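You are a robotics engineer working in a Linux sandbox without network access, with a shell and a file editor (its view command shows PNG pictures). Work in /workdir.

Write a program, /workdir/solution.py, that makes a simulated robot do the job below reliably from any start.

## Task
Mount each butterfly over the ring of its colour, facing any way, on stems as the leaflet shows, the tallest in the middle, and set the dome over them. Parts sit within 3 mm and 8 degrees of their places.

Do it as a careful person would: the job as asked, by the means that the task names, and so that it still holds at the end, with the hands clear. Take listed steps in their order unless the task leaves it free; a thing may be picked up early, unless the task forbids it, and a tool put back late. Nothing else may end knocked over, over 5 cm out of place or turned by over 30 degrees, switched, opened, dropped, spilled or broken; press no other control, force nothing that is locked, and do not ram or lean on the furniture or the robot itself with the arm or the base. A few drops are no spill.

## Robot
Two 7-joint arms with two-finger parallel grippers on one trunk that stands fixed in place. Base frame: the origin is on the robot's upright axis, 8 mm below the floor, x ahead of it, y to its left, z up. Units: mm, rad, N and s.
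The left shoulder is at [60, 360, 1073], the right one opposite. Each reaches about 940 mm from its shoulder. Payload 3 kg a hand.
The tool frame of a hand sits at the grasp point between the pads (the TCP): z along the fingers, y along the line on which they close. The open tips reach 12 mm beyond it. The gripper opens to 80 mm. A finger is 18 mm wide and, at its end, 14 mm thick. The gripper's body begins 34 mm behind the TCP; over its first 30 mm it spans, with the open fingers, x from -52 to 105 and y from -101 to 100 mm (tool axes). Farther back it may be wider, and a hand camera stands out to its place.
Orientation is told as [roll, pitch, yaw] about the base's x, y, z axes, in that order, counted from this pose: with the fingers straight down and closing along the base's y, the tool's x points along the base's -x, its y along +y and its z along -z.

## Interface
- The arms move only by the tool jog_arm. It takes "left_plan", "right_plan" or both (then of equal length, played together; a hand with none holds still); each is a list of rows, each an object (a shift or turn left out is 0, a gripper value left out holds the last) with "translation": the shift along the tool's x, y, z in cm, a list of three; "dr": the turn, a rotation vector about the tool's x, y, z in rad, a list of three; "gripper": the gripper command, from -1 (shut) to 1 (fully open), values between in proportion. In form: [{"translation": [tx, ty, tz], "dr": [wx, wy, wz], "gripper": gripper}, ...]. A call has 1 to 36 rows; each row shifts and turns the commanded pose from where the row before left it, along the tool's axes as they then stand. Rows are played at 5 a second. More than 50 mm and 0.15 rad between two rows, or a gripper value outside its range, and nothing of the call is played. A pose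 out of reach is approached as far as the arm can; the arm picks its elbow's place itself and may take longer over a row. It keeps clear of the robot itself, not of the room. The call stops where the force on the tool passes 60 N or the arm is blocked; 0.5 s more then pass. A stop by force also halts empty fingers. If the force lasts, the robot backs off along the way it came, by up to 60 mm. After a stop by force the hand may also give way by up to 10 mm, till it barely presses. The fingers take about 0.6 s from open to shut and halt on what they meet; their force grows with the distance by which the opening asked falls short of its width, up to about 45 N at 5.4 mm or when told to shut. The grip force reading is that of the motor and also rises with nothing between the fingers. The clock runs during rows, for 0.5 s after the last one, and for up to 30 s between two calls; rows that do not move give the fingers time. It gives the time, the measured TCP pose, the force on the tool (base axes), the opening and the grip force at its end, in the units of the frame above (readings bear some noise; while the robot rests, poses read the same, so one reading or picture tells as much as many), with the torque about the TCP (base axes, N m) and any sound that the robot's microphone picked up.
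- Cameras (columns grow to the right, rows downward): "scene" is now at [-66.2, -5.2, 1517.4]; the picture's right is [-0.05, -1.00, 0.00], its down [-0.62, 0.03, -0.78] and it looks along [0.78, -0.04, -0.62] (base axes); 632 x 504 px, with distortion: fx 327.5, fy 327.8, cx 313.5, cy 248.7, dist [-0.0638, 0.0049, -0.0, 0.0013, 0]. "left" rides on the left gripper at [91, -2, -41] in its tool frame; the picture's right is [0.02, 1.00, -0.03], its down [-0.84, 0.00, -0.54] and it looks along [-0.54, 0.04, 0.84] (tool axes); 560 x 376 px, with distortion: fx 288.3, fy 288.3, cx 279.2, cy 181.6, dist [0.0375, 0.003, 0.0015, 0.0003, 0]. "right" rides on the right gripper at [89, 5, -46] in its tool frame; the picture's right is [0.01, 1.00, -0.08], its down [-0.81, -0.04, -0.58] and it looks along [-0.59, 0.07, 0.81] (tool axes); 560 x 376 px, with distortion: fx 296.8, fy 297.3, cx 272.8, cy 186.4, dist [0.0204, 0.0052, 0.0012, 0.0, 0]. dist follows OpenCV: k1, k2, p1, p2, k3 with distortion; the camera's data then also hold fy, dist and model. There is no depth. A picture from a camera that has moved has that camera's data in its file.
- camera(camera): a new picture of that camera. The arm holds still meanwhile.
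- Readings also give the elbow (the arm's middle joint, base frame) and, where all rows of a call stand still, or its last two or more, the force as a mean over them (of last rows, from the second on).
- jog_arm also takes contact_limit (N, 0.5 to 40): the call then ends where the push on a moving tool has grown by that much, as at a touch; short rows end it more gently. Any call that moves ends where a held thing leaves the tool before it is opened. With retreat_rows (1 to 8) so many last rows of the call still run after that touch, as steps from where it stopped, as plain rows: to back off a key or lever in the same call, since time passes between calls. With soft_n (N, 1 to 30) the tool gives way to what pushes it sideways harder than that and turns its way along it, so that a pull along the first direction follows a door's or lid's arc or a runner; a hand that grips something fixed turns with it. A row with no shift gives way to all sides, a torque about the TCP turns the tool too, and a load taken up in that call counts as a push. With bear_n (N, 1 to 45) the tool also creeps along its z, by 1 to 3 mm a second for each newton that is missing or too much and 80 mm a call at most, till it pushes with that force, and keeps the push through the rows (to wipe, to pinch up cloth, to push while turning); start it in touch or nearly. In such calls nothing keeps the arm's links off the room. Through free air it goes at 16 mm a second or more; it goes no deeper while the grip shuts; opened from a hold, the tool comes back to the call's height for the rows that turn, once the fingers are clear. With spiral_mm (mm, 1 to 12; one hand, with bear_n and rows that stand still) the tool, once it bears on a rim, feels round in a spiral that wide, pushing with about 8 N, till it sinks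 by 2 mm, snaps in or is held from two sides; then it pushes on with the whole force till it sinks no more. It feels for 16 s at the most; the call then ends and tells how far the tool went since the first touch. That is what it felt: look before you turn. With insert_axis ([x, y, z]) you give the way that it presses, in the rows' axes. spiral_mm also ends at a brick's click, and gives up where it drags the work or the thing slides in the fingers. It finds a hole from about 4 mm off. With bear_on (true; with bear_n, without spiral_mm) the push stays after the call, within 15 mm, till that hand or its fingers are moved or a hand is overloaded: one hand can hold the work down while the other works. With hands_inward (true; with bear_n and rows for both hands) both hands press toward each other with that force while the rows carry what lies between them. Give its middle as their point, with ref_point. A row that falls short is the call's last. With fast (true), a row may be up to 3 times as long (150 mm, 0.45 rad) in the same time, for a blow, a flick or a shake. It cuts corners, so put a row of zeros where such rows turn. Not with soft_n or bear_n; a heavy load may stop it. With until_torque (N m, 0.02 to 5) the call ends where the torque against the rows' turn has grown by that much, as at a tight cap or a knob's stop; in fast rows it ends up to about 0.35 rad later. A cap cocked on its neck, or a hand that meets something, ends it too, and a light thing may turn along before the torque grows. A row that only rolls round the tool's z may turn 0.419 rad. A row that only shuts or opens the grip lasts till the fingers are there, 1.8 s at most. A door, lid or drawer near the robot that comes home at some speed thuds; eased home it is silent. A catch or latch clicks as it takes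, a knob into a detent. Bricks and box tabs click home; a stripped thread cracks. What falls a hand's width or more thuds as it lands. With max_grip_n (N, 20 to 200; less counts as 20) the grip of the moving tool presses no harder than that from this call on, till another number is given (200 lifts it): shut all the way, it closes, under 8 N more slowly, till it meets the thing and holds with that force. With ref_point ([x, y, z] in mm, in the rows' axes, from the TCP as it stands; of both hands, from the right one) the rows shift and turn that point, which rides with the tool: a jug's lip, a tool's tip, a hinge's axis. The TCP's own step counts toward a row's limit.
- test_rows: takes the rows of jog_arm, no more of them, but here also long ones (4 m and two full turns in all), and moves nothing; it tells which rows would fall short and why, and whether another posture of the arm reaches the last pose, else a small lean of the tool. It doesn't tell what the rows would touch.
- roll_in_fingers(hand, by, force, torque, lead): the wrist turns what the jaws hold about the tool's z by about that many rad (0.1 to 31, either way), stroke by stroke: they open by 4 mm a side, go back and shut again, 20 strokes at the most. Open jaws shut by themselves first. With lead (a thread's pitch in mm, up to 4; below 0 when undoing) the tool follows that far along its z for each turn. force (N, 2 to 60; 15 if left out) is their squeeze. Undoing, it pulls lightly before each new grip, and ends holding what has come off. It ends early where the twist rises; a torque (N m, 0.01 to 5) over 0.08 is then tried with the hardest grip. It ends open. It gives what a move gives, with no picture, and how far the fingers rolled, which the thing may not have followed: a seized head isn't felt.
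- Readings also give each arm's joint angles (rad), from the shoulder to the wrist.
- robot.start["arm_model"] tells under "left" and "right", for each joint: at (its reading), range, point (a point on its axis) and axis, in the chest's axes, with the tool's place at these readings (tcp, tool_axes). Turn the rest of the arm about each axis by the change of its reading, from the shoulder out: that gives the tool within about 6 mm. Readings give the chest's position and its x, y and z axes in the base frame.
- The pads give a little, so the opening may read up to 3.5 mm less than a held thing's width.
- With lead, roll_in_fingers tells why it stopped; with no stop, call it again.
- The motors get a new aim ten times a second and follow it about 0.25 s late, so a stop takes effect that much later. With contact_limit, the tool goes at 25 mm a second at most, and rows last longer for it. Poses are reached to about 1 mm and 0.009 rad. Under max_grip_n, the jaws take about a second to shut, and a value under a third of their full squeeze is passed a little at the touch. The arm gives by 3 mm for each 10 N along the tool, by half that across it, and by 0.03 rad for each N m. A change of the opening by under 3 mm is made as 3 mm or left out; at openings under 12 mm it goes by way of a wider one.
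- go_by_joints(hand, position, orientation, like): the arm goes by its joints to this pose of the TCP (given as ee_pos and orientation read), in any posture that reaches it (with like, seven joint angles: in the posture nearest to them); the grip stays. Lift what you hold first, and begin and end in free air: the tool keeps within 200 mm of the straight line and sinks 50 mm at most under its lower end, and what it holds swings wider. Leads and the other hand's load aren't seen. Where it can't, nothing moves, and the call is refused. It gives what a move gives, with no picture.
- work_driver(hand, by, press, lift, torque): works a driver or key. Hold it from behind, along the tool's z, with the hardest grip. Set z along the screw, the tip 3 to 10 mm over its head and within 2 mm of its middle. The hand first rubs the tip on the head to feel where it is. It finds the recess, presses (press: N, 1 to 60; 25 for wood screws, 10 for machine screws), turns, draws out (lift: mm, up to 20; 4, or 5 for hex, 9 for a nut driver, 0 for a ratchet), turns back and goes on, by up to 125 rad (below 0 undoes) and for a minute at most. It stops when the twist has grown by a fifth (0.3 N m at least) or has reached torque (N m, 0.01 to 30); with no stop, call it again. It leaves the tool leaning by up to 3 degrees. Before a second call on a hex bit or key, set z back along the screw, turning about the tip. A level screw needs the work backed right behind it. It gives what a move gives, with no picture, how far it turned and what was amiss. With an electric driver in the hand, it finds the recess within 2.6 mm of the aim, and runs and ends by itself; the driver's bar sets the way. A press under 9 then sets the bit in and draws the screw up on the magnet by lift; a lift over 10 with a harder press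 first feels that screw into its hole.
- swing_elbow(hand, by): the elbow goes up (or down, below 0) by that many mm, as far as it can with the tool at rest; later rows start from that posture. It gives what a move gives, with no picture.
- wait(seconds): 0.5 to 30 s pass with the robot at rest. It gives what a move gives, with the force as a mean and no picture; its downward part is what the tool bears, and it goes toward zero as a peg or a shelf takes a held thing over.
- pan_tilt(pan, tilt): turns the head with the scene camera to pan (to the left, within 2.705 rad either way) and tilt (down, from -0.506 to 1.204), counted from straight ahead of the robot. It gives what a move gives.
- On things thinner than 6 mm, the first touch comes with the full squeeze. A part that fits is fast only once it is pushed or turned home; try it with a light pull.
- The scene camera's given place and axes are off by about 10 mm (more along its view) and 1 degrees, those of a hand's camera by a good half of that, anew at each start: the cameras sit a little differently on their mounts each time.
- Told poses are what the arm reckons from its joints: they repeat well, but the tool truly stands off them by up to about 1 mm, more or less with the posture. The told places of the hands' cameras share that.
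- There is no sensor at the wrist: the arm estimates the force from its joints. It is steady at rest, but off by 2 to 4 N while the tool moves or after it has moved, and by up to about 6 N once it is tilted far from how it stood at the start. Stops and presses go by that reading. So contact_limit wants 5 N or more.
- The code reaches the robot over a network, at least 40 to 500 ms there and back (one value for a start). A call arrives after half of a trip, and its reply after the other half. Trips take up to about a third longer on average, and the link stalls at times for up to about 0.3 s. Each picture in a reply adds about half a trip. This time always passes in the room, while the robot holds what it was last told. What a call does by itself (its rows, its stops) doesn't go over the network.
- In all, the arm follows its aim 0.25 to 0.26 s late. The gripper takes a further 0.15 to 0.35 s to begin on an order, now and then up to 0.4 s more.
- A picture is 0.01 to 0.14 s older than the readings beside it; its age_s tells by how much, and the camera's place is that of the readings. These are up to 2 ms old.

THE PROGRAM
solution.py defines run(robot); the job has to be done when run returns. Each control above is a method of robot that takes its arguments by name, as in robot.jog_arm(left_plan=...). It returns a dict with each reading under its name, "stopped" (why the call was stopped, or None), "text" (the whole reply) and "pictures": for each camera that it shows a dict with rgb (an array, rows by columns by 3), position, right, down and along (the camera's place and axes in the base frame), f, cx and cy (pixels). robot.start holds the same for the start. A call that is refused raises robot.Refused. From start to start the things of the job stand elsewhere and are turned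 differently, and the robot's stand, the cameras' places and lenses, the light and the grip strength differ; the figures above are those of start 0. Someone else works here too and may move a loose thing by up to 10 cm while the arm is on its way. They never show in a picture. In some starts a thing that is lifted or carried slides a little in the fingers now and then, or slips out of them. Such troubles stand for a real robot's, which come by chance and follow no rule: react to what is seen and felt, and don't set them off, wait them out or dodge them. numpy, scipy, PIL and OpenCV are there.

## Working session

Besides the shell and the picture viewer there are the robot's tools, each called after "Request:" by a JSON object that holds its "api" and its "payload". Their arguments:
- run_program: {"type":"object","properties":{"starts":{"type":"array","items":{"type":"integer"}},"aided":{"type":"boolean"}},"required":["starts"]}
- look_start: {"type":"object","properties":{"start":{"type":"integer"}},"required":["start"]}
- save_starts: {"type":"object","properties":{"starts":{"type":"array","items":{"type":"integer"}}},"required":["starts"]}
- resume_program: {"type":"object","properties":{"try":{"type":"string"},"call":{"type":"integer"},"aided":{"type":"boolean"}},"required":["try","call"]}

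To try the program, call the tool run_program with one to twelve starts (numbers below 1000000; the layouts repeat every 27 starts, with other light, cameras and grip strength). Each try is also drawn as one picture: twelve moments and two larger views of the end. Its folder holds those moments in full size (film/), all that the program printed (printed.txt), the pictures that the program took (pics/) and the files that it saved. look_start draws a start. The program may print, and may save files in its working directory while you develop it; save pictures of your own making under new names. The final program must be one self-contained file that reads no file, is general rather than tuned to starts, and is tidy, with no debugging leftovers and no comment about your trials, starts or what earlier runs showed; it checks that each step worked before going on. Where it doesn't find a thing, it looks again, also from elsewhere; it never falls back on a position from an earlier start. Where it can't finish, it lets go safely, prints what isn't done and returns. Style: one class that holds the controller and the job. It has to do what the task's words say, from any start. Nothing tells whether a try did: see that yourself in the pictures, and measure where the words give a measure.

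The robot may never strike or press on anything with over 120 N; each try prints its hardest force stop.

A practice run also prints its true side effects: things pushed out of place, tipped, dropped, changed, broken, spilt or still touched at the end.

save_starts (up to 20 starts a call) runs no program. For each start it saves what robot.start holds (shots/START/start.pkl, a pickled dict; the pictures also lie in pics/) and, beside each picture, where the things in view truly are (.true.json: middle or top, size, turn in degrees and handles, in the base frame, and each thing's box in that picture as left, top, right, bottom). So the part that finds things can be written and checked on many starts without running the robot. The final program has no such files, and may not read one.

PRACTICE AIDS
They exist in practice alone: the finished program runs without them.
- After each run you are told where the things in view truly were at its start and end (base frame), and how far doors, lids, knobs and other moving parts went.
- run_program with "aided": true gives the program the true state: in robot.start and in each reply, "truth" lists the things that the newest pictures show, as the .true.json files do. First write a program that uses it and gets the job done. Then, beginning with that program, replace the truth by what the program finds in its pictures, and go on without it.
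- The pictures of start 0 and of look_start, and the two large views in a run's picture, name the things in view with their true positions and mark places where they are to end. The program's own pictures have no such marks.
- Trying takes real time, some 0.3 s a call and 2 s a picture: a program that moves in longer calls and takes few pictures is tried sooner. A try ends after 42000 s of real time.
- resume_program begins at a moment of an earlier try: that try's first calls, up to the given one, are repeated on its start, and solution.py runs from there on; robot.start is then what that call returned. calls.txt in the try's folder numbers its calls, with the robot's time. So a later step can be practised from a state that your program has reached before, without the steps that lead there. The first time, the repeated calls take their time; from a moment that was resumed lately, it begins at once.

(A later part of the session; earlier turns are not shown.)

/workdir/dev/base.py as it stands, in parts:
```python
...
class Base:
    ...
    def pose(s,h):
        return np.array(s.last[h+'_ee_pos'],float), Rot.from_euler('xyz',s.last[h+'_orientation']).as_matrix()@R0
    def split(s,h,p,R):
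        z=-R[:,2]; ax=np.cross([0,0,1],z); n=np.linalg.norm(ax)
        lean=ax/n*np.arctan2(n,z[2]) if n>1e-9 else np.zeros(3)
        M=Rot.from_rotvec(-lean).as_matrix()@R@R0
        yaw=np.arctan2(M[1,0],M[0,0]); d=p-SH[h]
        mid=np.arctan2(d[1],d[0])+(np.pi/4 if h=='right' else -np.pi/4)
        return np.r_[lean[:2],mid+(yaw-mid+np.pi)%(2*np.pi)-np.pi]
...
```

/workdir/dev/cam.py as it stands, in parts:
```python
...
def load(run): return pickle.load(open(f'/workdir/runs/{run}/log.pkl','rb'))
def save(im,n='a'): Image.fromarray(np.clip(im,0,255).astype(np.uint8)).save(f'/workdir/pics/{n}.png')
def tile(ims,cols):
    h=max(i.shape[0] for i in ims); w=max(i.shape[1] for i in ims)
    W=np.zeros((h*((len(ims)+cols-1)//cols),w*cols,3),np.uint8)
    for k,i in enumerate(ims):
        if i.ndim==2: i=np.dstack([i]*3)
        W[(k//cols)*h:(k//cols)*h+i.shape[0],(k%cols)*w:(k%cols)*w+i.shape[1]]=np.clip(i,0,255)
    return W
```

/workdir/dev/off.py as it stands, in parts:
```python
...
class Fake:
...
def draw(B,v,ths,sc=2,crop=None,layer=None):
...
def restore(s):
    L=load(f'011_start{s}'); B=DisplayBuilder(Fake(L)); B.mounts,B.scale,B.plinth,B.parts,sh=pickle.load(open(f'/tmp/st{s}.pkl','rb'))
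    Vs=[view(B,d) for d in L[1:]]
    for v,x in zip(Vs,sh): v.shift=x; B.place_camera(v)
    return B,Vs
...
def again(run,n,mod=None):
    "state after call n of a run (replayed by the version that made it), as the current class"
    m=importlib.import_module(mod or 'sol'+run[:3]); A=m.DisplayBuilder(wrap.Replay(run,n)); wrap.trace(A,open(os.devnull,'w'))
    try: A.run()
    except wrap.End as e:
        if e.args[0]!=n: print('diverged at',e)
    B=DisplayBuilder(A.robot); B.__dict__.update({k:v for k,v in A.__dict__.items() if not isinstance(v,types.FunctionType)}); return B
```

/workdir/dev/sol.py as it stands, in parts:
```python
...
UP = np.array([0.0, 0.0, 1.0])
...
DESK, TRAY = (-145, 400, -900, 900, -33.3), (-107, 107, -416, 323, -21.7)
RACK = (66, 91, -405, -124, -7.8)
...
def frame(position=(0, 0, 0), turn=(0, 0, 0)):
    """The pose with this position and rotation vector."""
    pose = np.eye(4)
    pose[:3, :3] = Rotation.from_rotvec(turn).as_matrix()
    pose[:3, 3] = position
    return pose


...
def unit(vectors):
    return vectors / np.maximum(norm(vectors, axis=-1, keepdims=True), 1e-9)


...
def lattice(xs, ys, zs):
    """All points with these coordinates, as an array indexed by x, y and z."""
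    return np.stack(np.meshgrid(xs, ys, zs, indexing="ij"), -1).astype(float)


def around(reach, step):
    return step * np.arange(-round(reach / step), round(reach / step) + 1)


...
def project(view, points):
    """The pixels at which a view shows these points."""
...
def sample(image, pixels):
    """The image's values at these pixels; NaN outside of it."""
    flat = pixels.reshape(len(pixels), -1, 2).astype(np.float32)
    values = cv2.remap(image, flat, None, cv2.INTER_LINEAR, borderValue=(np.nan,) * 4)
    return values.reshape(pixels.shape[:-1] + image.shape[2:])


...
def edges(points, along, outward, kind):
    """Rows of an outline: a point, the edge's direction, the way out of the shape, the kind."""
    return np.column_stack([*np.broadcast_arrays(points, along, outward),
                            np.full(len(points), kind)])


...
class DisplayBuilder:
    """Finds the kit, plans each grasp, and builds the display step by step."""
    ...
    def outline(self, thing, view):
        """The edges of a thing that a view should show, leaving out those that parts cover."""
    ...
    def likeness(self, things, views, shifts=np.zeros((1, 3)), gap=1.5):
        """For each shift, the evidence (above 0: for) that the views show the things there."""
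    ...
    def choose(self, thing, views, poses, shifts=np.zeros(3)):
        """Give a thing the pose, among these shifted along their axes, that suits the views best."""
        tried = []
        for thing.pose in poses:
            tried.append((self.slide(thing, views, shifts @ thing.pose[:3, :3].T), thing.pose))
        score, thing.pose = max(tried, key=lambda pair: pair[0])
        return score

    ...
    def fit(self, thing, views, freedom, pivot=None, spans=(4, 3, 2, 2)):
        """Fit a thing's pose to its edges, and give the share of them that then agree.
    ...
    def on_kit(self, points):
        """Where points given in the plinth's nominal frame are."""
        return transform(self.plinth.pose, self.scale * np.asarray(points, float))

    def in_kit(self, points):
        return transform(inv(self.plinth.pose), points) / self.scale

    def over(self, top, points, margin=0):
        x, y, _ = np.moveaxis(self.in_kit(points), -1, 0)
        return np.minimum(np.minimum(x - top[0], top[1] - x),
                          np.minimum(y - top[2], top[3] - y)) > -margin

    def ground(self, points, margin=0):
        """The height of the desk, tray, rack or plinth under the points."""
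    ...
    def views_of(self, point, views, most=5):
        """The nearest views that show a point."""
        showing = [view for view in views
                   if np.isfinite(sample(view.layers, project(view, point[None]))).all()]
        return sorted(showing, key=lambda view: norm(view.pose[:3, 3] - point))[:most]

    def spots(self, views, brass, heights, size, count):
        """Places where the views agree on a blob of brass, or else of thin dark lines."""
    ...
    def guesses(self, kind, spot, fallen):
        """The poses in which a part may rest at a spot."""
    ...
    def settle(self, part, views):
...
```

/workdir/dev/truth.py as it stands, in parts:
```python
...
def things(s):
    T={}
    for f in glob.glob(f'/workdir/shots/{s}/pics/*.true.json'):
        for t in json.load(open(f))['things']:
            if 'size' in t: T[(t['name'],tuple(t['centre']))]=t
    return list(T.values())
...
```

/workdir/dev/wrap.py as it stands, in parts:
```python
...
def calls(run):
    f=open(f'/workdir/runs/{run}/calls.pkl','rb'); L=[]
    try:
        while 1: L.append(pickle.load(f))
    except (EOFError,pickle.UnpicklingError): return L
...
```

View /workdir/runs/014_start7/film.png

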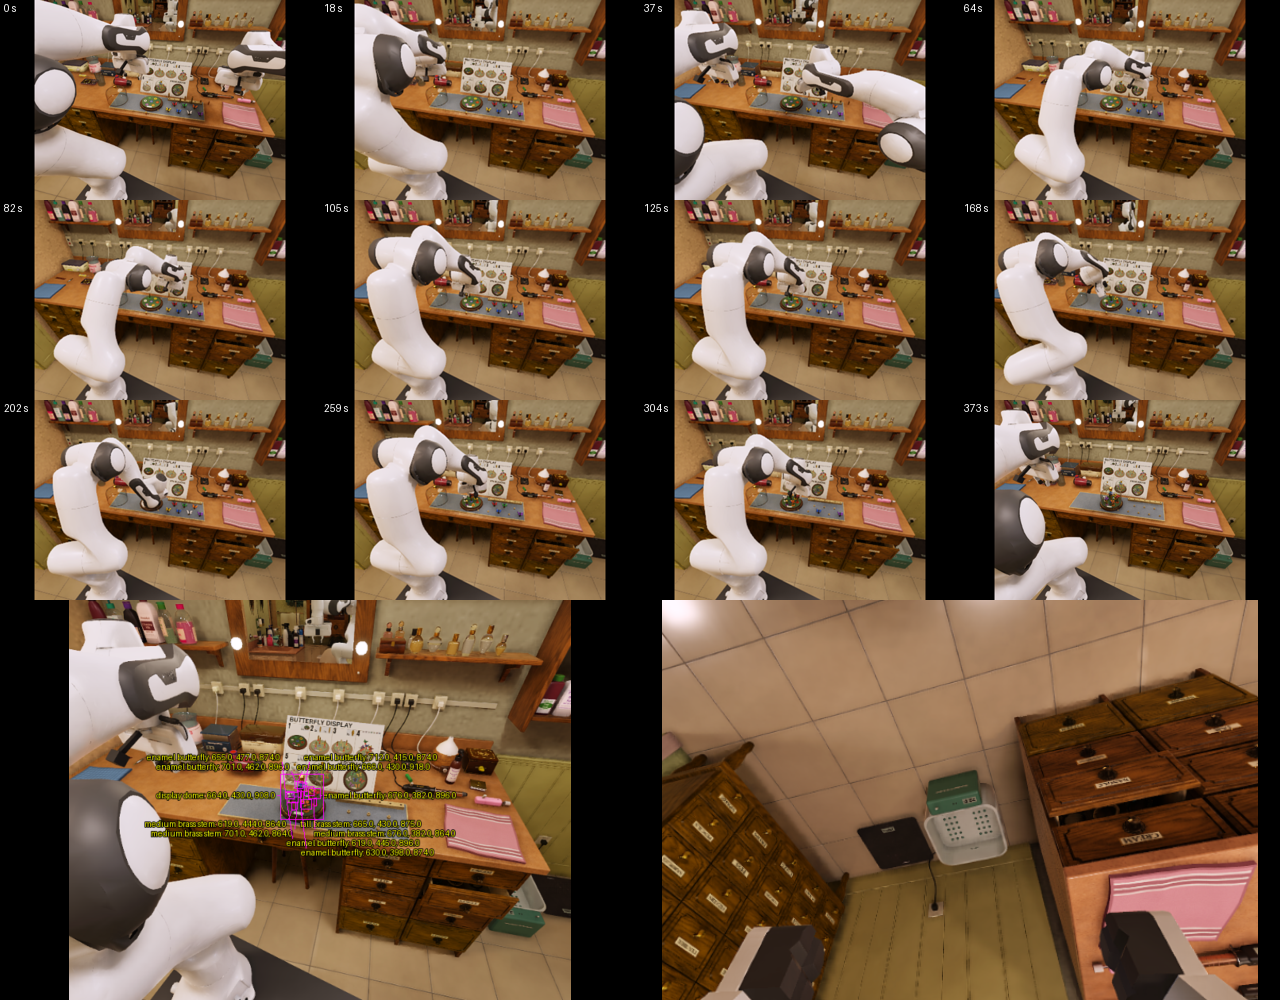

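```bash
cd /workdir && cut -c1-190 runs/014_start8/trace.txt | grep -v "plinth" | sed -n '1,8p'; cut -c1-150 runs/014_start8/trace.txt | grep -v "plinth\|inhand" | awk '/TAKE butterfly/{f=1} f' | head -60
```

```text
[15 28] detect 7 butterfly 6 () b[-69, -148, -14]:140 b[4, -187, -14]:118 b[-69, -226, -14]:89 b[-70, -302, -12]:69
[26 51] detect 3 butterfly 11 () b[5, -265, -14]:232 b[5, -343, -14]:219 b[-69, -382, -14]:123
[26 51] detect 1 dome 11 (False,) d[-40, 280, -22]:285
[26 51] detect 7 tall 11 (False,) t[78, -265, -8]:275 m[56, -382, -9]:183 m[78, -306, -8]:185 m[78, -222, -8]:169 s[36, -402, -10]:154 s[-107, -287, -10]:141 s[-119, -323, -21]:101
[26 51] survey ['blue', 'green', 'white', 'purple', 'orange', 'red', 'yellow'] [673.1 117.  848.3] 1.029 [array([  0.5,   3.6, -15.5,   8.1,   0.9,  -3.4]), array([-0.5, -0.7, -3. , -7.4,  3
[26 51] TAKE medium None right cost 0.4 tilt -15 yaws [40, 40] [  78.2 -306.3   -7.6]
[28 60]   slide medium 38 [-1.  0.  0.]
[30 62]   fit medium 0.80 [73, 75] d [ 0.7 -0.1  0.5] [0. 0. 0.]
[119 198] TAKE butterfly yellow left cost 0.5 tilt 0 yaws [-101, -30] [ -69.3 -148.8  -13.8]
[122 209]   slide butterfly 48 [ 0. -1.  0.]
[124 210]   fit butterfly 0.95 [82, 82] d [0.1 0.6 0.8] [ 0.   0.  -0.2]
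[126 213]   held w 32.6 [ 0.4 -0.   0.1]
[128 216]   TRUE-est (tool axes) [-0.1 -0.2  2.7] tilt 0
[128 216]   fit butterfly 0.84 [71] d [ 0.   0.1 -0. ] [0. 0. 0.]
[130 221]   lower 1.4 [ 0.6 -0.1] [-2.0, -0.1, 7.7]
[133 224]   slide butterfly 48 [0. 0. 2.]
[133 224]   fit butterfly 0.91 [82] d [ 0.6  0.1 -0.8] [-0.   0.   0.2]
[133 224]   DONE yellow butterfly [0.6 0.1 1.2]
[133 224] TAKE butterfly white right cost 1.7 tilt -10 yaws [72, 50] [   4.3 -343.3  -13.8]
[136 233]   slide butterfly 49 [0. 0. 0.]
[138 234]   fit butterfly 0.97 [82, 82] d [-0.3 -0.5  0.6] [0.  0.  0.3]
[140 238]   held w 32.6 [0.5 0.  0.1]
[142 241]   TRUE-est (tool axes) [0.1 0.1 2.7] tilt 0
[142 241]   fit butterfly 0.41 [61] d [-0.5  0.3 -0.1] [ 0.3 -0.   0. ]
[144 245]   lower 1.5 [-0.3 -0.2] [-1.3, 1.0, 2.9]
[147 248]   slide butterfly 1 [ 0.  0. -2.]
[147 248]   fit butterfly 0.26 [82] d [-0.1  0.1  1.1] [-0.  -0.   2.8]
[147 248] !! mount RuntimeError("the butterfly part doesn't sit in its place")
[152 260] detect 1 butterfly 2 (False,) b[1, 49, 17]:96
[152 260] TAKE butterfly white left cost 2.1 tilt -10 yaws [50, -90] [ 0.6 49.2 17.4]
[154 264]   slide butterfly 48 [0. 0. 0.]
[156 266]   fit butterfly 0.95 [82, 82] d [-0.2 -0.3 -0.3] [0.  0.  0.5]
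[158 268]   held w 32.6 [ 0.5 -0.   0.6]
[160 274]   TRUE-est (tool axes) [ 0.6 -0.1  2.1] tilt 1
[160 274]   fit butterfly 0.34 [66] d [ 1.6 -0.1  0.3] [0.2 0.1 0. ]
[162 278]   lower 1.1 [ 0.5 -0.5] [-0.5, -0.9, 5.7]
[165 281]   slide butterfly 7 [0. 0. 2.]
[165 281]   fit butterfly 0.22 [82] d [ 0.6 -0.  -0.3] [ 0.  -0.  -1.9]
[165 281] !! mount RuntimeError("the butterfly part doesn't sit in its place")
[169 288] detect 1 butterfly 2 (False,) b[-1, 50, 17]:91
[169 288] TAKE butterfly white left cost 1.1 tilt 0 yaws [-90, -90] [-1.4 49.6 17.4]
[171 295]   slide butterfly 49 [0. 0. 0.]
[173 296]   fit butterfly 0.96 [82, 82] d [ 0.5 -0.3 -0.1] [0.  0.  0.2]
[175 299]   held w 32.6 [-0.2 -0.  -0.5]
[177 301]   TRUE-est (tool axes) [-0.1  0.3  2.6] tilt 0
[177 301]   fit butterfly 0.26 [70] d [ 0.9 -0.   0. ] [-0.  0.  0.]
[179 305]   lower -1.1 [-0.1  0.6] [-1.5, -0.5, 2.5]
[182 308]   slide butterfly 5 [0. 0. 2.]
[182 308]   fit butterfly 0.26 [82] d [ 0.4 -0.   1.3] [-0.  -0.   0.8]
[182 308] !! mount RuntimeError("the butterfly part doesn't sit in its place")
[186 315] detect 1 butterfly 2 (False,) b[-2, 51, 18]:95
[186 315] TAKE butterfly white left cost 1.1 tilt -5 yaws [-90, -90] [-1.5 50.6 17.8]
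[188 322]   slide butterfly 49 [1. 0. 0.]
[190 323]   fit butterfly 0.95 [82, 82] d [-0.1  0.3  0.4] [0.  0.  0.1]
[192 326]   held w 32.3 [-0.2  0.   0.4]
[194 328]   TRUE-est (tool axes) [0.  0.3 2.9] tilt 0
[194 328]   fit butterfly 0.24 [69] d [ 1. -0.  0.] [-0.1  0.1 -0. ]
[196 332]   lower -0.3 [ 0.  -0.3] [-0.9, 0.1, 6.9]
[199 334]   slide butterfly 7 [ 0.  0. -2.]
[199 334]   fit butterfly 0.28 [82] d [ 0.  -0.   0.9] [0.  0.  2.4]
[199 334] !! mount RuntimeError("the butterfly part doesn't sit in its place")
[203 341] detect 1 butterfly 2 (False,) b[-1, 49, 17]:95
[203 341] TAKE butterfly white left cost 1.1 tilt -5 yaws [-90, -90] [-0.7 49.3 17.2]
[205 348]   slide butterfly 49 [0. 0. 0.]
[207 350]   fit butterfly 0.97 [82, 82] d [0.5 0.2 0.5] [0.  0.  0.1]
[209 352]   held w 32.6 [ 0.2 -0.  -0.1]
[211 354]   TRUE-est (tool axes) [ 0.2 -0.3  3. ] tilt 0
[211 354]   fit butterfly 0.21 [67] d [ 1.4 -0.   0. ] [0. 0. 0.]
```

```bash
cd /workdir && cut -c1-220 runs/014_start3/trace.txt | grep -v "plinth" | sed -n '1,7p'; cut -c1-150 runs/014_start3/trace.txt | grep -v "plinth\|inhand" | awk '/TAKE short/{f=1} f' | head -50; grep -h "lower\|DONE" runs/014_start[378]/trace.txt | grep -B1 stem | grep -v "^--" | cut -c1-90 | paste - - | cut -c1-150
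```

```text
[15 35] detect 7 butterfly 6 () b[-69, -148, -14]:168 b[4, -187, -14]:137 b[5, -265, -14]:121 b[-69, -226, -14]:117 b[-69, -304, -13]:81 b[5, -343, -14]:76
[26 62] detect 1 butterfly 11 () b[-69, -383, -14]:169
[26 62] detect 1 dome 11 (False,) d[-25, 251, -20]:337
[26 62] detect 7 tall 11 (False,) t[79, -265, -8]:218 m[79, -391, -8]:160 s[29, -405, -10]:129 m[79, -307, -8]:133 s[55, -212, -10]:115
[26 62] detect 2 medium 11 (True,) 
[26 62] survey ['blue', 'green', 'white', 'purple', 'orange', 'red', 'yellow'] [750.5  15.2 855.4] 1.026 [array([ 0.4, -3.7, -0.9, -6. , -1.8,  8. ]), array([ -3.4,  -2.2,   2.8, -12.5,   2. ,  -7.2])] missing ['medium',
[26 62] TAKE medium None right cost 0.5 tilt -15 yaws [0, 30] [  78.8 -391.2   -8.3]
[102 225] TAKE short None right cost 1.7 tilt -10 yaws [30, -10] [-53.6 -28.3   8. ]
[104 229]   slide short -1 [-5.  6.  0.]
[104 229] !! close_in RuntimeError('the short part is no longer where it was')
[109 243] detect 1 short 2 (False,) 
[109 243] detect 1 short 2 (True,) 
[111 248] detect 1 short 3 (False,) 
[111 248] detect 1 short 3 (True,) 
[116 263] detect 1 short 2 (False,) 
[116 263] detect 1 short 2 (True,) 
[118 268] detect 1 short 3 (False,) 
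[118 268] detect 1 short 3 (True,) 
[122 276] detect 1 short 2 (False,) 
[122 276] detect 1 short 2 (True,) 
[124 282] detect 1 short 3 (False,) 
[124 282] detect 1 short 3 (True,) 
[129 295] detect 1 short 2 (False,) 
[129 295] detect 1 short 2 (True,) 
[131 300] detect 1 short 3 (False,) 
[131 300] detect 1 short 3 (True,) 
[135 308] detect 1 short 2 (False,) 
[135 308] detect 1 short 2 (True,) 
[137 314] detect 1 short 3 (False,) 
[137 314] detect 1 short 3 (True,) s[45, -19, 3]L:32
[137 314] TAKE short None right cost 1.7 tilt -10 yaws [10, 50] [  54.6 -212.1   -9.1]
[140 329]   slide short 28 [-1.  0.  0.]
[142 331]   fit short 0.62 [65, 65] d [ 0.5  0.1 -0.6] [0. 0. 0.]
[144 335]   held w 10.6 [-0.3 -0.  -0.5]
[146 338]   TRUE-est (tool axes) [ 0.9 -1.1  2.2] tilt 1
[146 338]   fit short 0.62 [40] d [0.1 0.1 0.1] [ 0. -0.  0.]
[148 343]   lower 0.3 [ 0.8 -0.6] [0.0, -1.3, 4.7]
[151 346]   slide short 28 [ 0.  0. -1.]
[151 346]   fit short 0.59 [51] d [ 0.6 -0.2  0.6] [0. 0. 0.]
[151 346]   DONE short stem in the white ring [ 0.6 -0.2 -0.4]
[151 346] TAKE short None right cost 0.5 tilt -15 yaws [30, 20] [  29.4 -405.    -9.8]
[153 351]   slide short 35 [-1.  0.  0.]
[155 353]   fit short 0.70 [63, 65] d [1.  0.  0.3] [0. 0. 0.]
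[157 358]   held w 10.8 [-0.1 -0.   0.5]
[159 361]   TRUE-est (tool axes) [ 0.  -0.5  1.7] tilt 3
[159 361]   fit short 0.23 [21] d [ 0.2 -0.2  0.2] [-0. -0. -0.]
[161 366]   lower 0.8 [0.  0.5] [2.5, -0.3, 3.8]
[164 369]   slide short 11 [0. 0. 1.]
[164 369]   fit short 0.62 [42] d [ 0.1  0.3 -0.1] [0. 0. 0.]
[164 369]   DONE short stem in the orange ring [0.1 0.3 0.9]
[164 369] !! advance RuntimeError('there is no way to place the short stem in the yellow ring')
[36 88]   lower -0.0 [ 0.1 -0.4] [1.2, 0.4, 2.4]	[39 91]   DONE medium stem in the green ring [ 0.4  0.  -0.9]
[49 109]   lower 0.3 [ 0.5 -0.4] [0.8, 0.0, 5.0]	[52 112]   DONE medium stem in the red ring [ 0.4 -0.5 -2.2]
[62 130]   lower -1.3 [0.6 0.9] [0.8, -0.3, 2.3]	[65 133]   DONE tall stem in the blue ring [-0.1  0.2 -0.8]
[99 222]   lower -0.7 [-0.2 -0.1] [0.1, 0.3, 2.8]	[102 225]   DONE medium stem in the purple ring [ 0.   0.3 -0.5]
[148 343]   lower 0.3 [ 0.8 -0.6] [0.0, -1.3, 4.7]	[151 346]   DONE short stem in the white ring [ 0.6 -0.2 -0.4]
[161 366]   lower 0.8 [0.  0.5] [2.5, -0.3, 3.8]	[164 369]   DONE short stem in the orange ring [0.1 0.3 0.9]
[37 75]   lower -0.5 [ 0.4 -0.5] [1.3, 0.0, 2.5]	[40 78]   DONE medium stem in the green ring [ 0.1 -0.4 -2.3]
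[50 92]   lower 0.4 [ 0.4 -0.7] [0.2, 0.7, 4.1]	[53 95]   DONE medium stem in the red ring [-0.1 -0.5 -0.9]
[63 110]   lower 0.1 [-0.1 -0.2] [1.3, -0.4, 1.1]	[66 113]   DONE medium stem in the purple ring [-0.4 -0.1  0.3]
[76 128]   lower 0.1 [0.1 0.5] [-0.3, -1.5, 3.0]	[79 131]   DONE tall stem in the blue ring [ 0.3  0.6 -2.3]
[89 153]   lower -0.0 [-0.4 -0.2] [1.2, -1.0, 2.9]	[92 156]   DONE short stem in the yellow ring [ 0.1 -0.7 -1.4]
[102 173]   lower 0.1 [ 0.2 -0.3] [0.3, 1.8, 1.1]	[105 176]   DONE short stem in the white ring [ 0.3 -0.1 -0. ]
[119 202]   lower 1.1 [0.1 0.1] [-0.5, 0.3, -0.3]	[122 205]   DONE short stem in the orange ring [-0.  -0.1  1.8]
[36 72]   lower 0.7 [ 0.2 -0.1] [-0.8, -0.5, 2.2]	[39 74]   DONE medium stem in the green ring [-0.3 -0.2 -0.2]
[49 90]   lower -0.3 [ 0.2 -0.3] [-1.7, 2.0, 2.5]	[52 93]   DONE medium stem in the red ring [ 0.1 -0.4  1.7]
[62 106]   lower 1.1 [-0.1  0.2] [-1.9, -1.0, 4.2]	[65 108]   DONE medium stem in the purple ring [-0.4  0.2 -0.8]
[75 123]   lower 0.9 [-0.6 -0.4] [-1.6, 0.7, 4.1]	[78 126]   DONE tall stem in the blue ring [-0.5 -0.2 -0.5]
[89 151]   lower 1.8 [ 0.5 -0.4] [-3.2, 0.8, 5.6]	[92 154]   DONE short stem in the yellow ring [-0.1 -0.3  0.2]
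[102 171]   lower -0.6 [ 0.  -0.8] [-1.8, -0.9, 3.7]	[105 173]   DONE short stem in the white ring [ 0.2  0.3 -1.9]
[116 195]   lower 0.4 [ 0.7 -1.1] [-1.2, 0.3, 5.0]	[119 198]   DONE short stem in the orange ring [ 0.1 -0.1  1.2]
```

```bash
cd /workdir/dev && cat > t20.py <<'E'
from off import *
L=wrap.calls('014_start8')
ims=[]
for n in (138,142,147,152,156,160):
    p=list(L[n][2]['pictures'].values())[0]; ims.append(p['rgb'])
save(tile(ims,3))
E
python t20.py
```

```text
(no output)
```

View /workdir/pics/a.png

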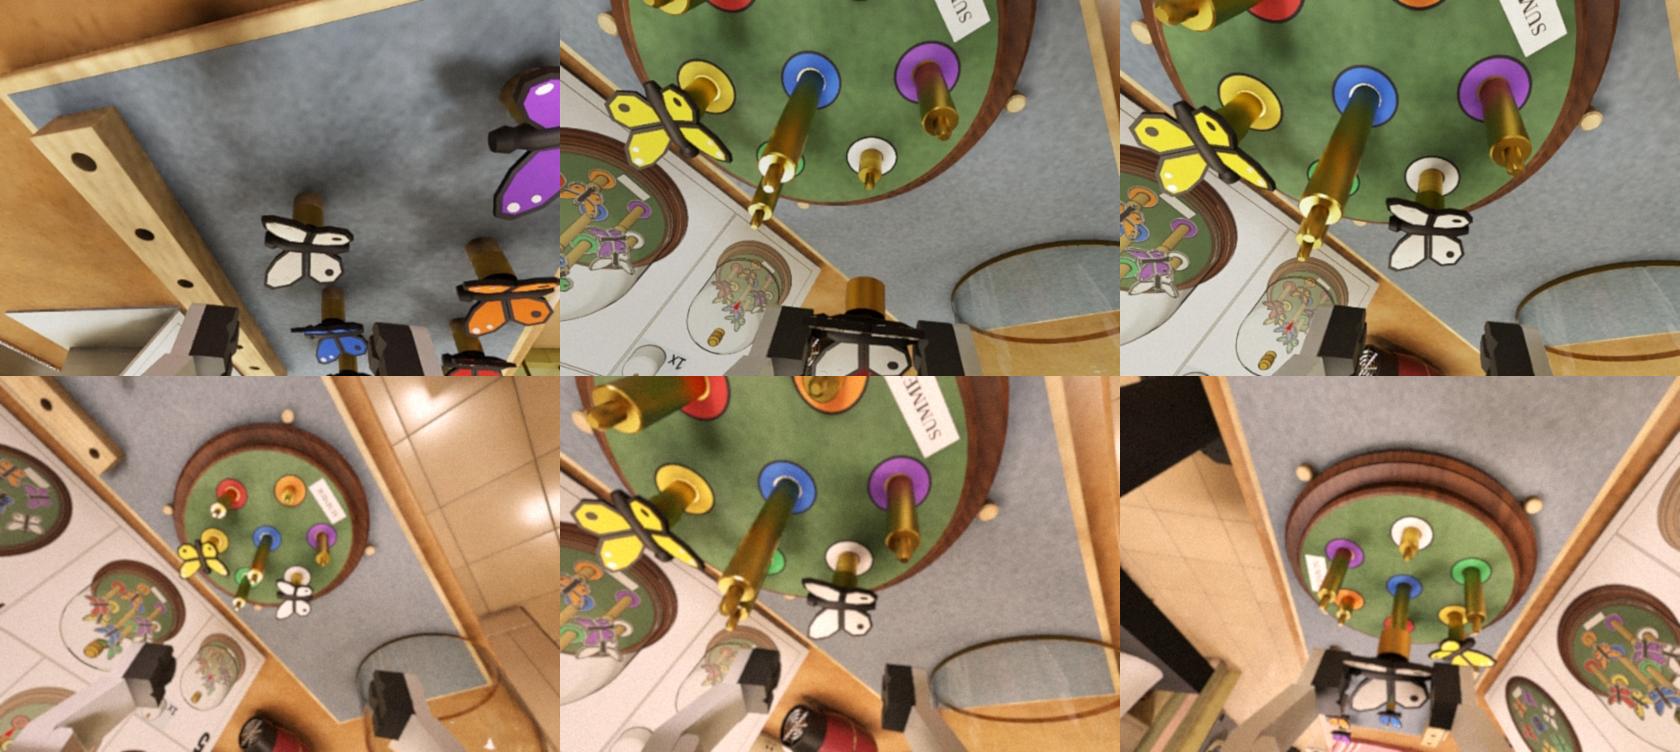

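```bash
cd /workdir/dev && cat > moved.py <<'E'
"list things that show up at a new place, away from the grippers"
import sys,wrap,numpy as np
np.set_printoptions(suppress=True,precision=0)
for run in sys.argv[1:]:
    L=wrap.calls(run); known=[]; rd=L[0]; out=[]
    for n,c in enumerate(L):
        r=c if n==0 else c[2]
        if isinstance(r,str): continue
        if 'left_ee_pos' in r: rd=r
        T=r.get('truth') or []
        if isinstance(T,dict): T=T.get('things',[])
        for t in T:
            if 'centre' not in t: continue
            c=np.array(t['centre'],float)
            if any(k[0]==t['name'] and np.linalg.norm(k[1]-c)<4 for k in known): continue
            d=min(np.linalg.norm(c-rd[h+'_ee_pos']) for h in ('left','right'))
            known.append((t['name'],c))
            if n>0 and d>(130 if 'dome' in t['name'] else 100): out.append(f"[{n}] {t['name'][:9]} {c} tilt {t.get('tilt')} d{d:.0f}")
    print(run,'; '.join(out))
E
python moved.py 014_start3 014_start7 014_start8; grep -h "detect 1 [ms]\|detect 2" ../runs/014_start[37]/trace.txt | grep ":" ; python - <<'E'
import sys; sys.path.insert(0,'/workdir/dev')
import wrap
L=wrap.calls('014_start7'); print(L[130][2]['truth'][:2] if isinstance(L[130][2]['truth'],list) else L[130][2]['truth'].keys()); print(L[132][2]['text'][:900]); print(L[132][2].keys())
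E
```

```text
014_start3 [10] hair drye [1051.  313.  855.] tilt 3 d411; [17] butterfly [745. -34. 833.] tilt 0 d268; [23] rose face [ 679. -649.  822.] tilt None d349; [25] curling w [ 902. -435.  864.] tilt None d322; [123] curling w [ 895. -535.  838.] tilt 0 d337; [152] roller dr [ 722. -341.  697.] tilt None d241
014_start7 [1] rose face [ 816. -218.  817.] tilt None d379; [17] butterfly [675. 384. 827.] tilt 0 d271; [19] curling w [956.  57. 858.] tilt None d318; [41] butterfly [910. 413. 944.] tilt 0 d125; [136] roller dr [755.  87. 692.] tilt None d250; [214] hair drye [850. 812. 850.] tilt 3 d343
014_start8 [4] butterfly [673. 117. 836.] tilt 0 d349; [10] hair drye [954. 433. 848.] tilt 3 d400; [17] butterfly [670.  68. 826.] tilt 0 d272; [25] curling w [ 852. -323.  857.] tilt None d320; [80] roller dr [ 666. -240.  691.] tilt None d298; [107] curling w [ 851. -423.  831.] tilt 0 d236
[88 194] detect 2 medium 2 (False,) m[38, -166, -11]:72 s[-53, -28, 8]:35
[137 314] detect 1 short 3 (True,) s[45, -19, 3]L:32
[109 183] detect 1 short 2 (False,) s[-124, 12, -22]:35
[{'name': 'tall brass stem', 'centre': [665.0, 430.0, 875.0], 'size': [11.0, 11.0, 81.0], 'yaw': -98.0, 'tilt': 0, 'foot_top_z': [834.0, 915.0]}, {'name': 'enamel butterfly', 'centre': [647.0, 200.0, 844.0], 'size': [44.0, 32.0, 23.0], 'yaw': -82.0, 'tilt': 0, 'foot_top_z': [832.0, 855.0]}]
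clock: 220.4
left_ee_pos: [711.7, 415.2, 885.6]
left_orientation: [0.002, 0.0, -0.354]
left_wrist_force: [-1.5, -1.3, 3.4]
left_moment: [0.07, 0.0, 0.29]
left_width: 31.0
left_finger_force: 21.9
left_joint angles: [-0.386, 0.569, 0.333, 1.798, -0.248, 0.817, -0.284]
left_elbow: [289.1, 423.9, 1297.1]
right_ee_pos: [299.9, -601.2, 1177.0]
right_orientation: [0.002, -0.005, 0.002]
right_wrist_force: [-0.7, -0.6, -0.4]
right_moment: [0.03, -0.06, 0.04]
right_width: 80.0
right_finger_force: 0.1
right_joint angles: [0.134, -0.934, -0.632, 2.409, -0.492, 1.557, -0.272]
right_elbow: [-146.0, -437.0, 1313.8]
left joints allow a turn about the tool's z of: [3.665, -2.967]
chest position: [-0.2, -0.2, 1073.0]
chest axes: [[1.0, 0.0, 0.0001], [0.0, 1.0, 0.0001], [-0.0001, -0.0001, 1.0]]
head pan, tilt: [0.422, 0.712]
dict_keys(['stopped', 'text', 'clock', 'left_ee_pos', 'left_orientation', 'left_wrist_force', 'left_moment', 'left_width', 'left_finger_force', 'left_joint angles', 'left_elbow', 'right_ee_pos', 'right_orientation', 'right_wrist_force', 'right_moment', 'right_width', 'right_finger_force', 'right_joint angles', 'right_elbow', "left joints allow a turn about the tool's z of", 'chest position', 'chest axes', 'head pan, tilt', 'truth', 'pictures'])
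```

```bash
cd /workdir/dev && cat > t21.py <<'E'
from off import *
ims=[]
for run,items in (('014_start3',[('medium',(769,-157,862)),('short',(640,143,838))]),('014_start7',[('short',(546,414,832))])):
    B=again(run,26); V=[v for v in B.allviews if v.camera!='scene']
    pickle.dump((B.mounts,B.scale,B.plinth,B.parts,V,B.leaflet),open(f'/tmp/{run}.pkl','wb'))
    S=B.spots(V,True,[20],11,20)
    for k,c in items:
        p=SimpleNamespace(kind=k,pose=frame(np.array(c)-{'short':6.7,'medium':18.2}[k]*B.scale*UP),seated=False)
        print(k,B.in_kit(p.pose[:3,3]),'spot',np.argmin([norm((s-c)[:2]) for s in S]),min(norm((s-c)[:2]) for s in S))
        near=B.views_of(np.array(c,float),V,8)
        print([(v.n,int(norm(v.pose[:3,3]-c)),int(B.outline(p,v).count),round(B.likeness([p],[v])[0])) for v in near])
        q=SimpleNamespace(**vars(p)); print(B.settle(q,near[:5]),B.likeness([q],near[:5]),(q.pose-p.pose)[:3,3])
        ims+=[draw(B,v,[p],3,200) for v in near]+[np.zeros((200,200,3),np.uint8)]*(8-len(near))
save(tile(ims,8))
E
python t21.py
```

```text
medium [  37.5 -164.6  -11.8] spot 16 121.63288078592154
[(7, 290, 72, 40), (26, 298, 49, 13), (20, 311, 75, 44), (18, 313, 64, 32), (15, 368, 86, 41), (22, 370, 58, 24), (13, 397, 73, 36), (24, 436, 69, 38)]
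0.8326475481473691 [170.6] [-0.3 -0.   2.1]
short [-121.6  111.1  -23.6] spot 0 1.186546763493921
[(13, 300, 49, 5), (9, 321, 51, -7), (7, 358, 60, 20), (5, 377, 53, -1), (11, 405, 58, 17), (18, 414, 67, 18)]
0.4577421409361679 [55.] [-0.1 -0.5  3.5]
short [-122.8   11.   -22.8] spot 0 1.2511387603494692
[(7, 291, 51, 20), (5, 318, 52, 12), (13, 320, 53, 12), (18, 337, 61, -9), (11, 464, 64, 33), (20, 472, 68, 19)]
0.5220231647049631 [74.8] [0.8 0.2 3.2]
```

View /workdir/pics/a.png

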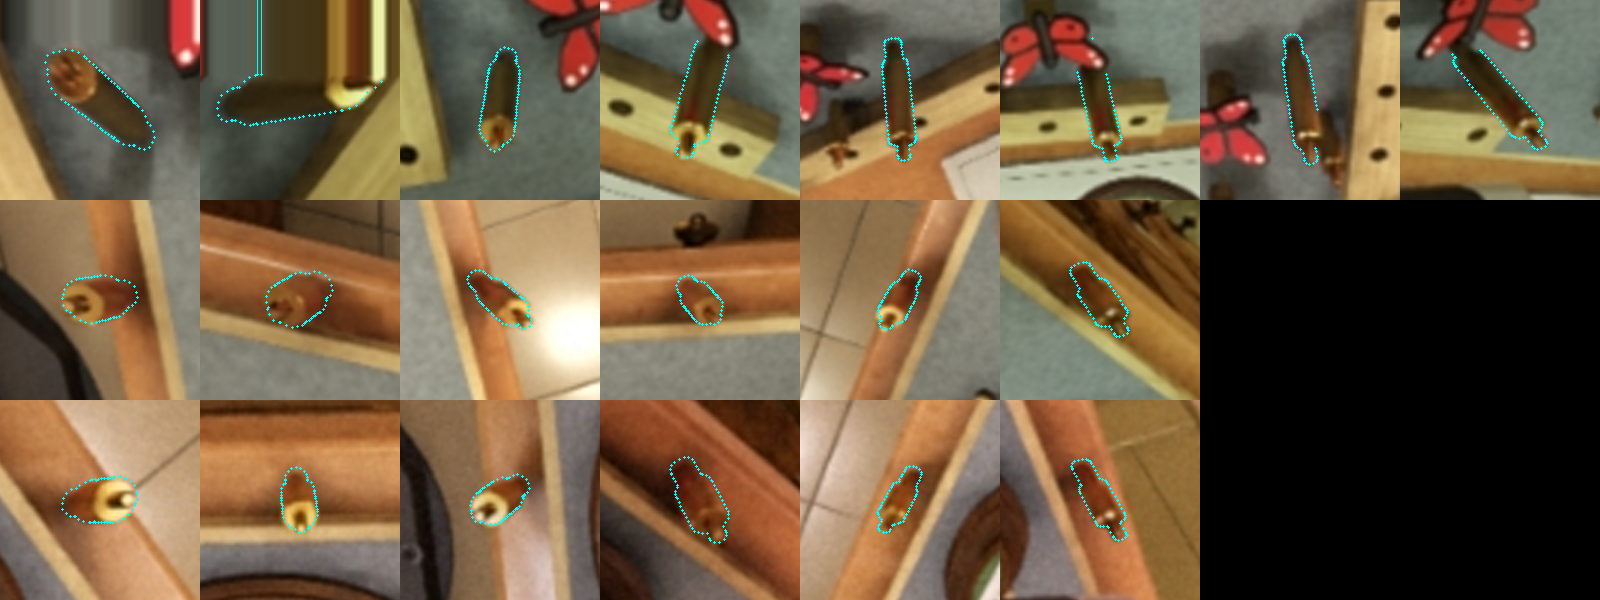

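```bash
cd /workdir/dev && ls ../runs | tr '\n' ' '; cat t9.py; cat > bench.py <<'E'
"survey data sets with true stems"
from off import *
MID={'short':6.7,'medium':18.2,'tall':29.7}
def sets():
    for s in (0,1,3,7,8,11,15,20,22,23):
        B,V=restore(s); yield f'11_{s}',B,V,things(s or 27) if s else things(0) or things(27)
    for f in sorted(glob.glob('/tmp/0??_start*.pkl')):
        run=f[5:-4]; B=DisplayBuilder(Fake([{'read':{}}])); B.mounts,B.scale,B.plinth,B.parts,V,B.leaflet=pickle.load(open(f,'rb'))[:6]
        s=int(run.split('start')[1]); x=pickle.load(open(f,'rb'))[6:]
        yield run[1:3]+'_'+str(s),B,V,x[0] if x else things(s)
def stems(B,T):
    o=[]
    for t in T:
        k=t['name'].split()[0]
        if k in MID and t['tilt']<20:
            p=np.array(t['centre'])-(MID[k]*B.scale-2)*UP; o.append(SimpleNamespace(kind=k,pose=frame(p),seated=bool(B.over(RACK,p)),colour=None,done=False))
    return o
if __name__=='__main__':
    B=again('014_start8',26); V=[v for v in B.allviews if v.camera!='scene']
    pickle.dump((B.mounts,B.scale,B.plinth,B.parts,V,B.leaflet),open(f'/tmp/014_start8.pkl','wb'))
    D=[]
    for name,B,V,T in sets():
        S=stems(B,T); B.parts=[p for p in B.parts if p.kind not in MID]+S
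        for p in S:
            near=B.views_of(p.pose[:3,3]+8*UP,V); B.fit(p,near,(1,1,.5,0,0,0))
            g=2 if p.seated else 0 if B.over(TRAY,p.pose[:3,3]) else 1
            for v in near:
                l=B.outline(p,v)
                if l.count:
                    im=cv2.GaussianBlur(v.rgb,(0,0),.8)
                    D.append(np.c_[np.full(l.count,g),sample(im,l.pixels-1.5*l.normals),sample(im,l.pixels+1.5*l.normals)])
        print(name,[(p.kind[0],*B.in_kit(p.pose[:3,3])[:2].round().astype(int).tolist()) for p in S if not B.over(TRAY,p.pose[:3,3])],end='; ')
    D=np.vstack(D); D=D[np.isfinite(D).all(1)]; np.save('/tmp/edges.npy',D)
    for g in range(3):
        d=D[D[:,0]==g]; r=np.log(d[:,1:4]+12)-np.log(d[:,4:]+12)
        print('\n',g,len(d),np.median(d[:,1:],0),np.percentile(r,(20,50,80),axis=0).ravel(),'g-b',np.percentile(r[:,1]-r[:,2],(20,50,80)),'r-b',np.percentile(r[:,0]-r[:,2],(20,50,80)))
E
python bench.py
```

```text
002_start1 005_start21 006_start21 007_start21 008_start21 009_start21 010_start0 010_start1 010_start15 010_start23 010_start3 010_start7 011_start0 011_start1 011_start11 011_start15 011_start20 011_start22 011_start23 011_start3 011_start7 011_start8 012_start20 012_start21 012_start22 013_start21 013_start22 014_start3 014_start7 014_start8 from off import *
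for s in (0,1,3,7,8,11,15,20,22,23):
    B,Vs,used=setup(s); pl=B.plinth; t0=time.time(); Vs=Vs[1:]
    B.detect(['butterfly']*7,Vs); t1=time.time(); fl=list(B.parts)
    marks=[pl]+fl
    for v in Vs:
        if not any(v is u for u in used) and B.align(v,marks): used.append(v)
    a=B.calibrate(marks,used); t2=time.time()
    B.detect(['short']*4+['medium']*4+['tall']*2,Vs); t3=time.time()
    print(s,len(used),round(a,2),np.round([t1-t0,t2-t1,t3-t2],1),'fly',[(round(p.score),round(p.agreed,2).item()) for p in fl])
    T=[t for t in things(s) if 'stem' in t['name']]; o=''
    for p in B.parts[len(fl):]:
        t=min(T,key=lambda t:norm(t['centre'][:2]-p.pose[:2,3])) if T else None
        o+=f" {p.kind[0]}{t['name'][0] if t else ''} {p.score:.0f} {p.agreed:.2f} "+(str((p.pose[:3,3]-[*t['centre'][:2],t['foot_top_z'][0]+12*B.scale]).round().astype(int).tolist()) if t else '')
    print('   ',o)
    pickle.dump((B.mounts,B.scale,pl,B.parts,[v.shift for v in Vs]),open(f'/tmp/st{s}.pkl','wb'))
11_0 [('m', 73, -417), ('s', -122, -140), ('s', 131, -396)]; 11_1 [('s', 127, -347), ('s', 12, -429)]; 11_3 [('s', -122, 111)]; 11_7 [('s', 95, -460), ('s', -122, 11)]; 11_8 [('s', -119, -324)]; 11_11 [('s', -108, -152)]; 11_15 [('s', -9, -420)]; 11_20 [('s', -13, -442), ('s', -47, -458)]; 11_22 [('s', -108, -443), ('s', 124, -273)]; 11_23 [('s', -123, -184)]; 14_3 [('s', -122, 111)]; 14_7 [('s', 94, -460), ('s', -122, 11)]; 14_8 [('s', -119, -323)]; 
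 0 11535 [102.7  69.3  33.2 124.7 105.2  73.6] [-0.4 -0.5 -0.9 -0.2 -0.3 -0.6  0.1  0.  -0.2] g-b [0.2 0.3 0.4] r-b [0.2 0.4 0.6]

 1 5323 [133.4  75.9  30.2 165.2 113.3  67.5] [-0.3 -0.5 -0.9 -0.2 -0.3 -0.6  0.   0.  -0.2] g-b [0.1 0.3 0.4] r-b [0.2 0.4 0.6]

 2 14123 [131.   84.4  32.1 171.2 126.4  73.8] [-0.4 -0.6 -1.  -0.2 -0.4 -0.7 -0.1 -0.1 -0.4] g-b [0.2 0.3 0.5] r-b [0.2 0.4 0.6]
```

```bash
cd /workdir/dev && cat > t22.py <<'E'
from bench import *
def relayer(V,f):
    for v in V:
        r,g,b=np.moveaxis(v.rgb,-1,0); v.layers[...,0]=cv2.GaussianBlur(f(r,g,b),(0,0),.8)+0*v.layers[...,1]
lg=lambda x,c=12:np.log(x+c)
F={'old':lambda r,g,b:(np.minimum(r,g)-b)/(g+b+25),
 'A':lambda r,g,b:.5*(lg(np.minimum(r,g))-lg(b)),
 'B':lambda r,g,b:.4*(.7*lg(np.minimum(r,g))-lg(b)),
 'C':lambda r,g,b:.33*(.4*lg(np.minimum(r,g))-lg(b)),
 'D':lambda r,g,b:.38*(.4*lg(r)+.4*lg(g)-lg(b)),
 'E':lambda r,g,b:.34*(.3*lg(r)+.3*lg(g)-lg(b)),
 'G':lambda r,g,b:.34*(.8*lg(r)-lg(b)),
 'H':lambda r,g,b:.43*(.5*lg(r)+.5*lg(g)-lg(b)),
 }
def bars(B,views,count=20):
    floor=B.on_kit(lattice(np.arange(-150,260,2),np.arange(-600,460,2),[0])[:,:,0]); floor[...,2]=B.ground(floor)-B.over(RACK,floor)*B.scale*TENON
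    tot=0;w=1.0
    for h in (16,24):
      grid=floor+h*UP
      for v in views:
        ray=grid-v.pose[:3,3]; side=unit(np.cross(ray,UP)); c=project(v,grid); d=project(v,grid+side)-c
        s=[sample(v.layers[...,0],c+k*d) for k in (-8.5,-3,3,8.5)]
        val=np.clip(12*np.minimum(s[1]-s[0],s[2]-s[3]),0,1); near=np.minimum(400/norm(ray,axis=-1),1)**4
        tot=tot+near*np.nan_to_num(val); w=w+near*np.isfinite(val)
    blob=cv2.GaussianBlur(tot/w,(0,0),.7); pk=blob==maximum_filter(blob,7); o=np.argsort(-blob[pk])[:count]
    return (floor+20*UP)[pk][o],blob[pk][o]
if __name__=='__main__':
  data=list(sets())
  for key in sys.argv[1:]:
    TR=[];FA=[];RK=[];t0=time.time()
    for name,B,V,T in data:
        S=stems(B,T); base=[p for p in B.parts if p.kind not in MID]; B.parts=base; relayer(V,F[key])
        allc=[np.array(t['centre']) for t in T if 'stem' in t['name']]
        if len(allc)<7: continue
        sp,val=bars(B,V,24); RK.append(max([int(np.argmax(d<4)) if (d<4).any() else 99 for d in (norm((sp-p.pose[:3,3])[:,:2],axis=1) for p in S)]))
        B.parts=base+S
        for p in S:
            near=B.views_of(p.pose[:3,3]+8*UP,V); a=B.settle(p,near)
            if p.kind=='short': TR.append((B.likeness([p],near)[0],a))
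        best=[]
        for s in sp:
            if min(norm((s-c)[:2]) for c in allc)>20:
                near=B.views_of(s,V); p=SimpleNamespace(kind='short',seated=bool(B.over(RACK,s)))
                B.choose(p,near[:3],B.guesses('short',s,False),lattice(around(3,1.5),around(3,1.5),[0])); a=B.settle(p,near); best.append((B.likeness([p],near)[0],a))
        FA.append(max(best)); B.parts=base
    TR=np.array(TR);FA=np.array(FA)
    print(key,'rank',RK,'true',np.sort(TR[:,0])[[0,1,2,3,15]].round(),np.sort(TR[:,1])[[0,1,2,3,15]],'false',np.sort(FA[:,0])[::-1][:4].round(),np.sort(FA[:,1])[::-1][:4],round(time.time()-t0))
E
python t22.py old A B C > /tmp/o1 & python t22.py D E G H > /tmp/o2; wait; cat /tmp/o1 /tmp/o2
```

```text
old rank [6, 7, 12, 9, 99, 6, 5, 6, 7, 5, 10, 13, 7] true [ 38.  54.  55.  72. 128.] [0.5 0.5 0.5 0.6 0.8] false [37. 33. 32. 32.] [0.8 0.6 0.6 0.6] 12
A rank [6, 7, 12, 9, 99, 6, 5, 6, 7, 5, 10, 12, 7] true [ 46.  54.  62.  75. 128.] [0.5 0.5 0.5 0.6 0.7] false [36. 34. 33. 32.] [0.7 0.7 0.6 0.6] 13
B rank [6, 6, 99, 99, 99, 6, 5, 6, 6, 5, 9, 10, 6] true [ 53.  57.  57.  60. 113.] [0.5 0.5 0.6 0.6 0.8] false [33. 32. 31. 31.] [0.7 0.7 0.6 0.6] 12
C rank [6, 99, 99, 99, 99, 6, 5, 6, 6, 5, 14, 99, 99] true [ 43.  53.  53.  54. 107.] [0.5 0.5 0.5 0.6 0.7] false [34. 31. 30. 29.] [0.7 0.7 0.6 0.5] 12
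D rank [6, 6, 99, 99, 99, 6, 5, 6, 6, 5, 10, 10, 8] true [ 54.  58.  59.  59. 112.] [0.5 0.5 0.5 0.6 0.7] false [33. 32. 29. 29.] [0.8 0.7 0.7 0.6] 13
E rank [6, 6, 99, 99, 99, 6, 5, 6, 6, 5, 9, 9, 99] true [ 48.  54.  54.  58. 108.] [0.5 0.5 0.6 0.6 0.8] false [31. 30. 30. 29.] [0.7 0.7 0.6 0.6] 12
G rank [6, 7, 99, 99, 99, 6, 5, 6, 6, 5, 10, 13, 99] true [ 53.  54.  55.  59. 108.] [0.5 0.5 0.5 0.6 0.8] false [32. 30. 29. 29.] [0.7 0.7 0.6 0.6] 13
H rank [6, 6, 10, 11, 99, 6, 5, 6, 7, 5, 7, 11, 99] true [ 55.  58.  64.  72. 125.] [0.5 0.5 0.5 0.6 0.7] false [37. 35. 34. 32.] [0.7 0.7 0.6 0.6] 12
```

```bash
cd /workdir/dev && cat > t23.py <<'E'
from t22 import *
key=sys.argv[1]; ims=[]
for name,B,V,T in sets():
        S=stems(B,T); base=[p for p in B.parts if p.kind not in MID]; B.parts=base; relayer(V,F[key])
        allc=[np.array(t['centre']) for t in T if 'stem' in t['name']]
        sp,val=bars(B,V,24); B.parts=base+S
        for p in S:
            if norm((sp-p.pose[:3,3])[:,:2],axis=1).min()>4:
                print(name,'missed',p.kind,B.in_kit(p.pose[:3,3]),norm((sp-p.pose[:3,3])[:,:2],axis=1).min()); ims+=[draw(B,v,[p],3,150) for v in B.views_of(p.pose[:3,3],V)[:4]]
        for s in sp:
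            if min(norm((s-c)[:2]) for c in allc)>20:
                near=B.views_of(s,V); p=SimpleNamespace(kind='short',seated=bool(B.over(RACK,s)))
                B.choose(p,near[:3],B.guesses('short',s,False),lattice(around(3,1.5),around(3,1.5),[0])); a=B.settle(p,near); sc=B.likeness([p],near)[0]
                if sc>24: print(name,'false',round(sc),round(a,2),B.in_kit(p.pose[:3,3]),[int(B.outline(p,v).count) for v in near])
save(tile(ims,8))
E
python t23.py H
```

```text
11_1 false 27 0.44 [   3.3 -262.9  -10.7] [6, 11, 18, 17, 10]
11_1 false 35 0.55 [   3.6 -185.6  -12.8] [12, 16, 16, 22, 14]
11_7 false 25 0.53 [   2.6 -265.5  -11.8] [8, 12, 20, 16, 13]
11_7 false 37 0.59 [ -70.9 -148.6  -12.8] [7, 17, 19, 14, 21]
11_8 missed short [-119.4 -324.3  -21.2] 5.179382427772762
11_11 false 32 0.57 [   3.8 -186.1  -12.6] [9, 16, 15, 22, 14]
11_15 false 34 0.49 [   3.5 -185.9  -12.6] [9, 17, 17, 23, 14]
11_20 false 32 0.64 [   4.3 -264.6  -12.3] [6, 12, 17, 16, 13]
11_23 false 26 0.57 [ -70.1 -223.6   -8.8] [7, 0, 13, 14, 17]
14_3 false 26 0.73 [   4.9 -187.5   -9.6] [11, 0, 13, 14, 14]
14_7 false 24 0.74 [ -69.2 -148.3  -10.3] [0, 12, 9, 14, 10]
14_7 false 26 0.67 [   4.1 -187.2   -9.9] [12, 4, 11, 15, 16]
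14_8 missed short [-119.3 -324.   -20.6] 4.174153712146747
14_8 false 28 0.64 [ -68.5 -227.   -11.3] [12, 0, 14, 13, 13]
```

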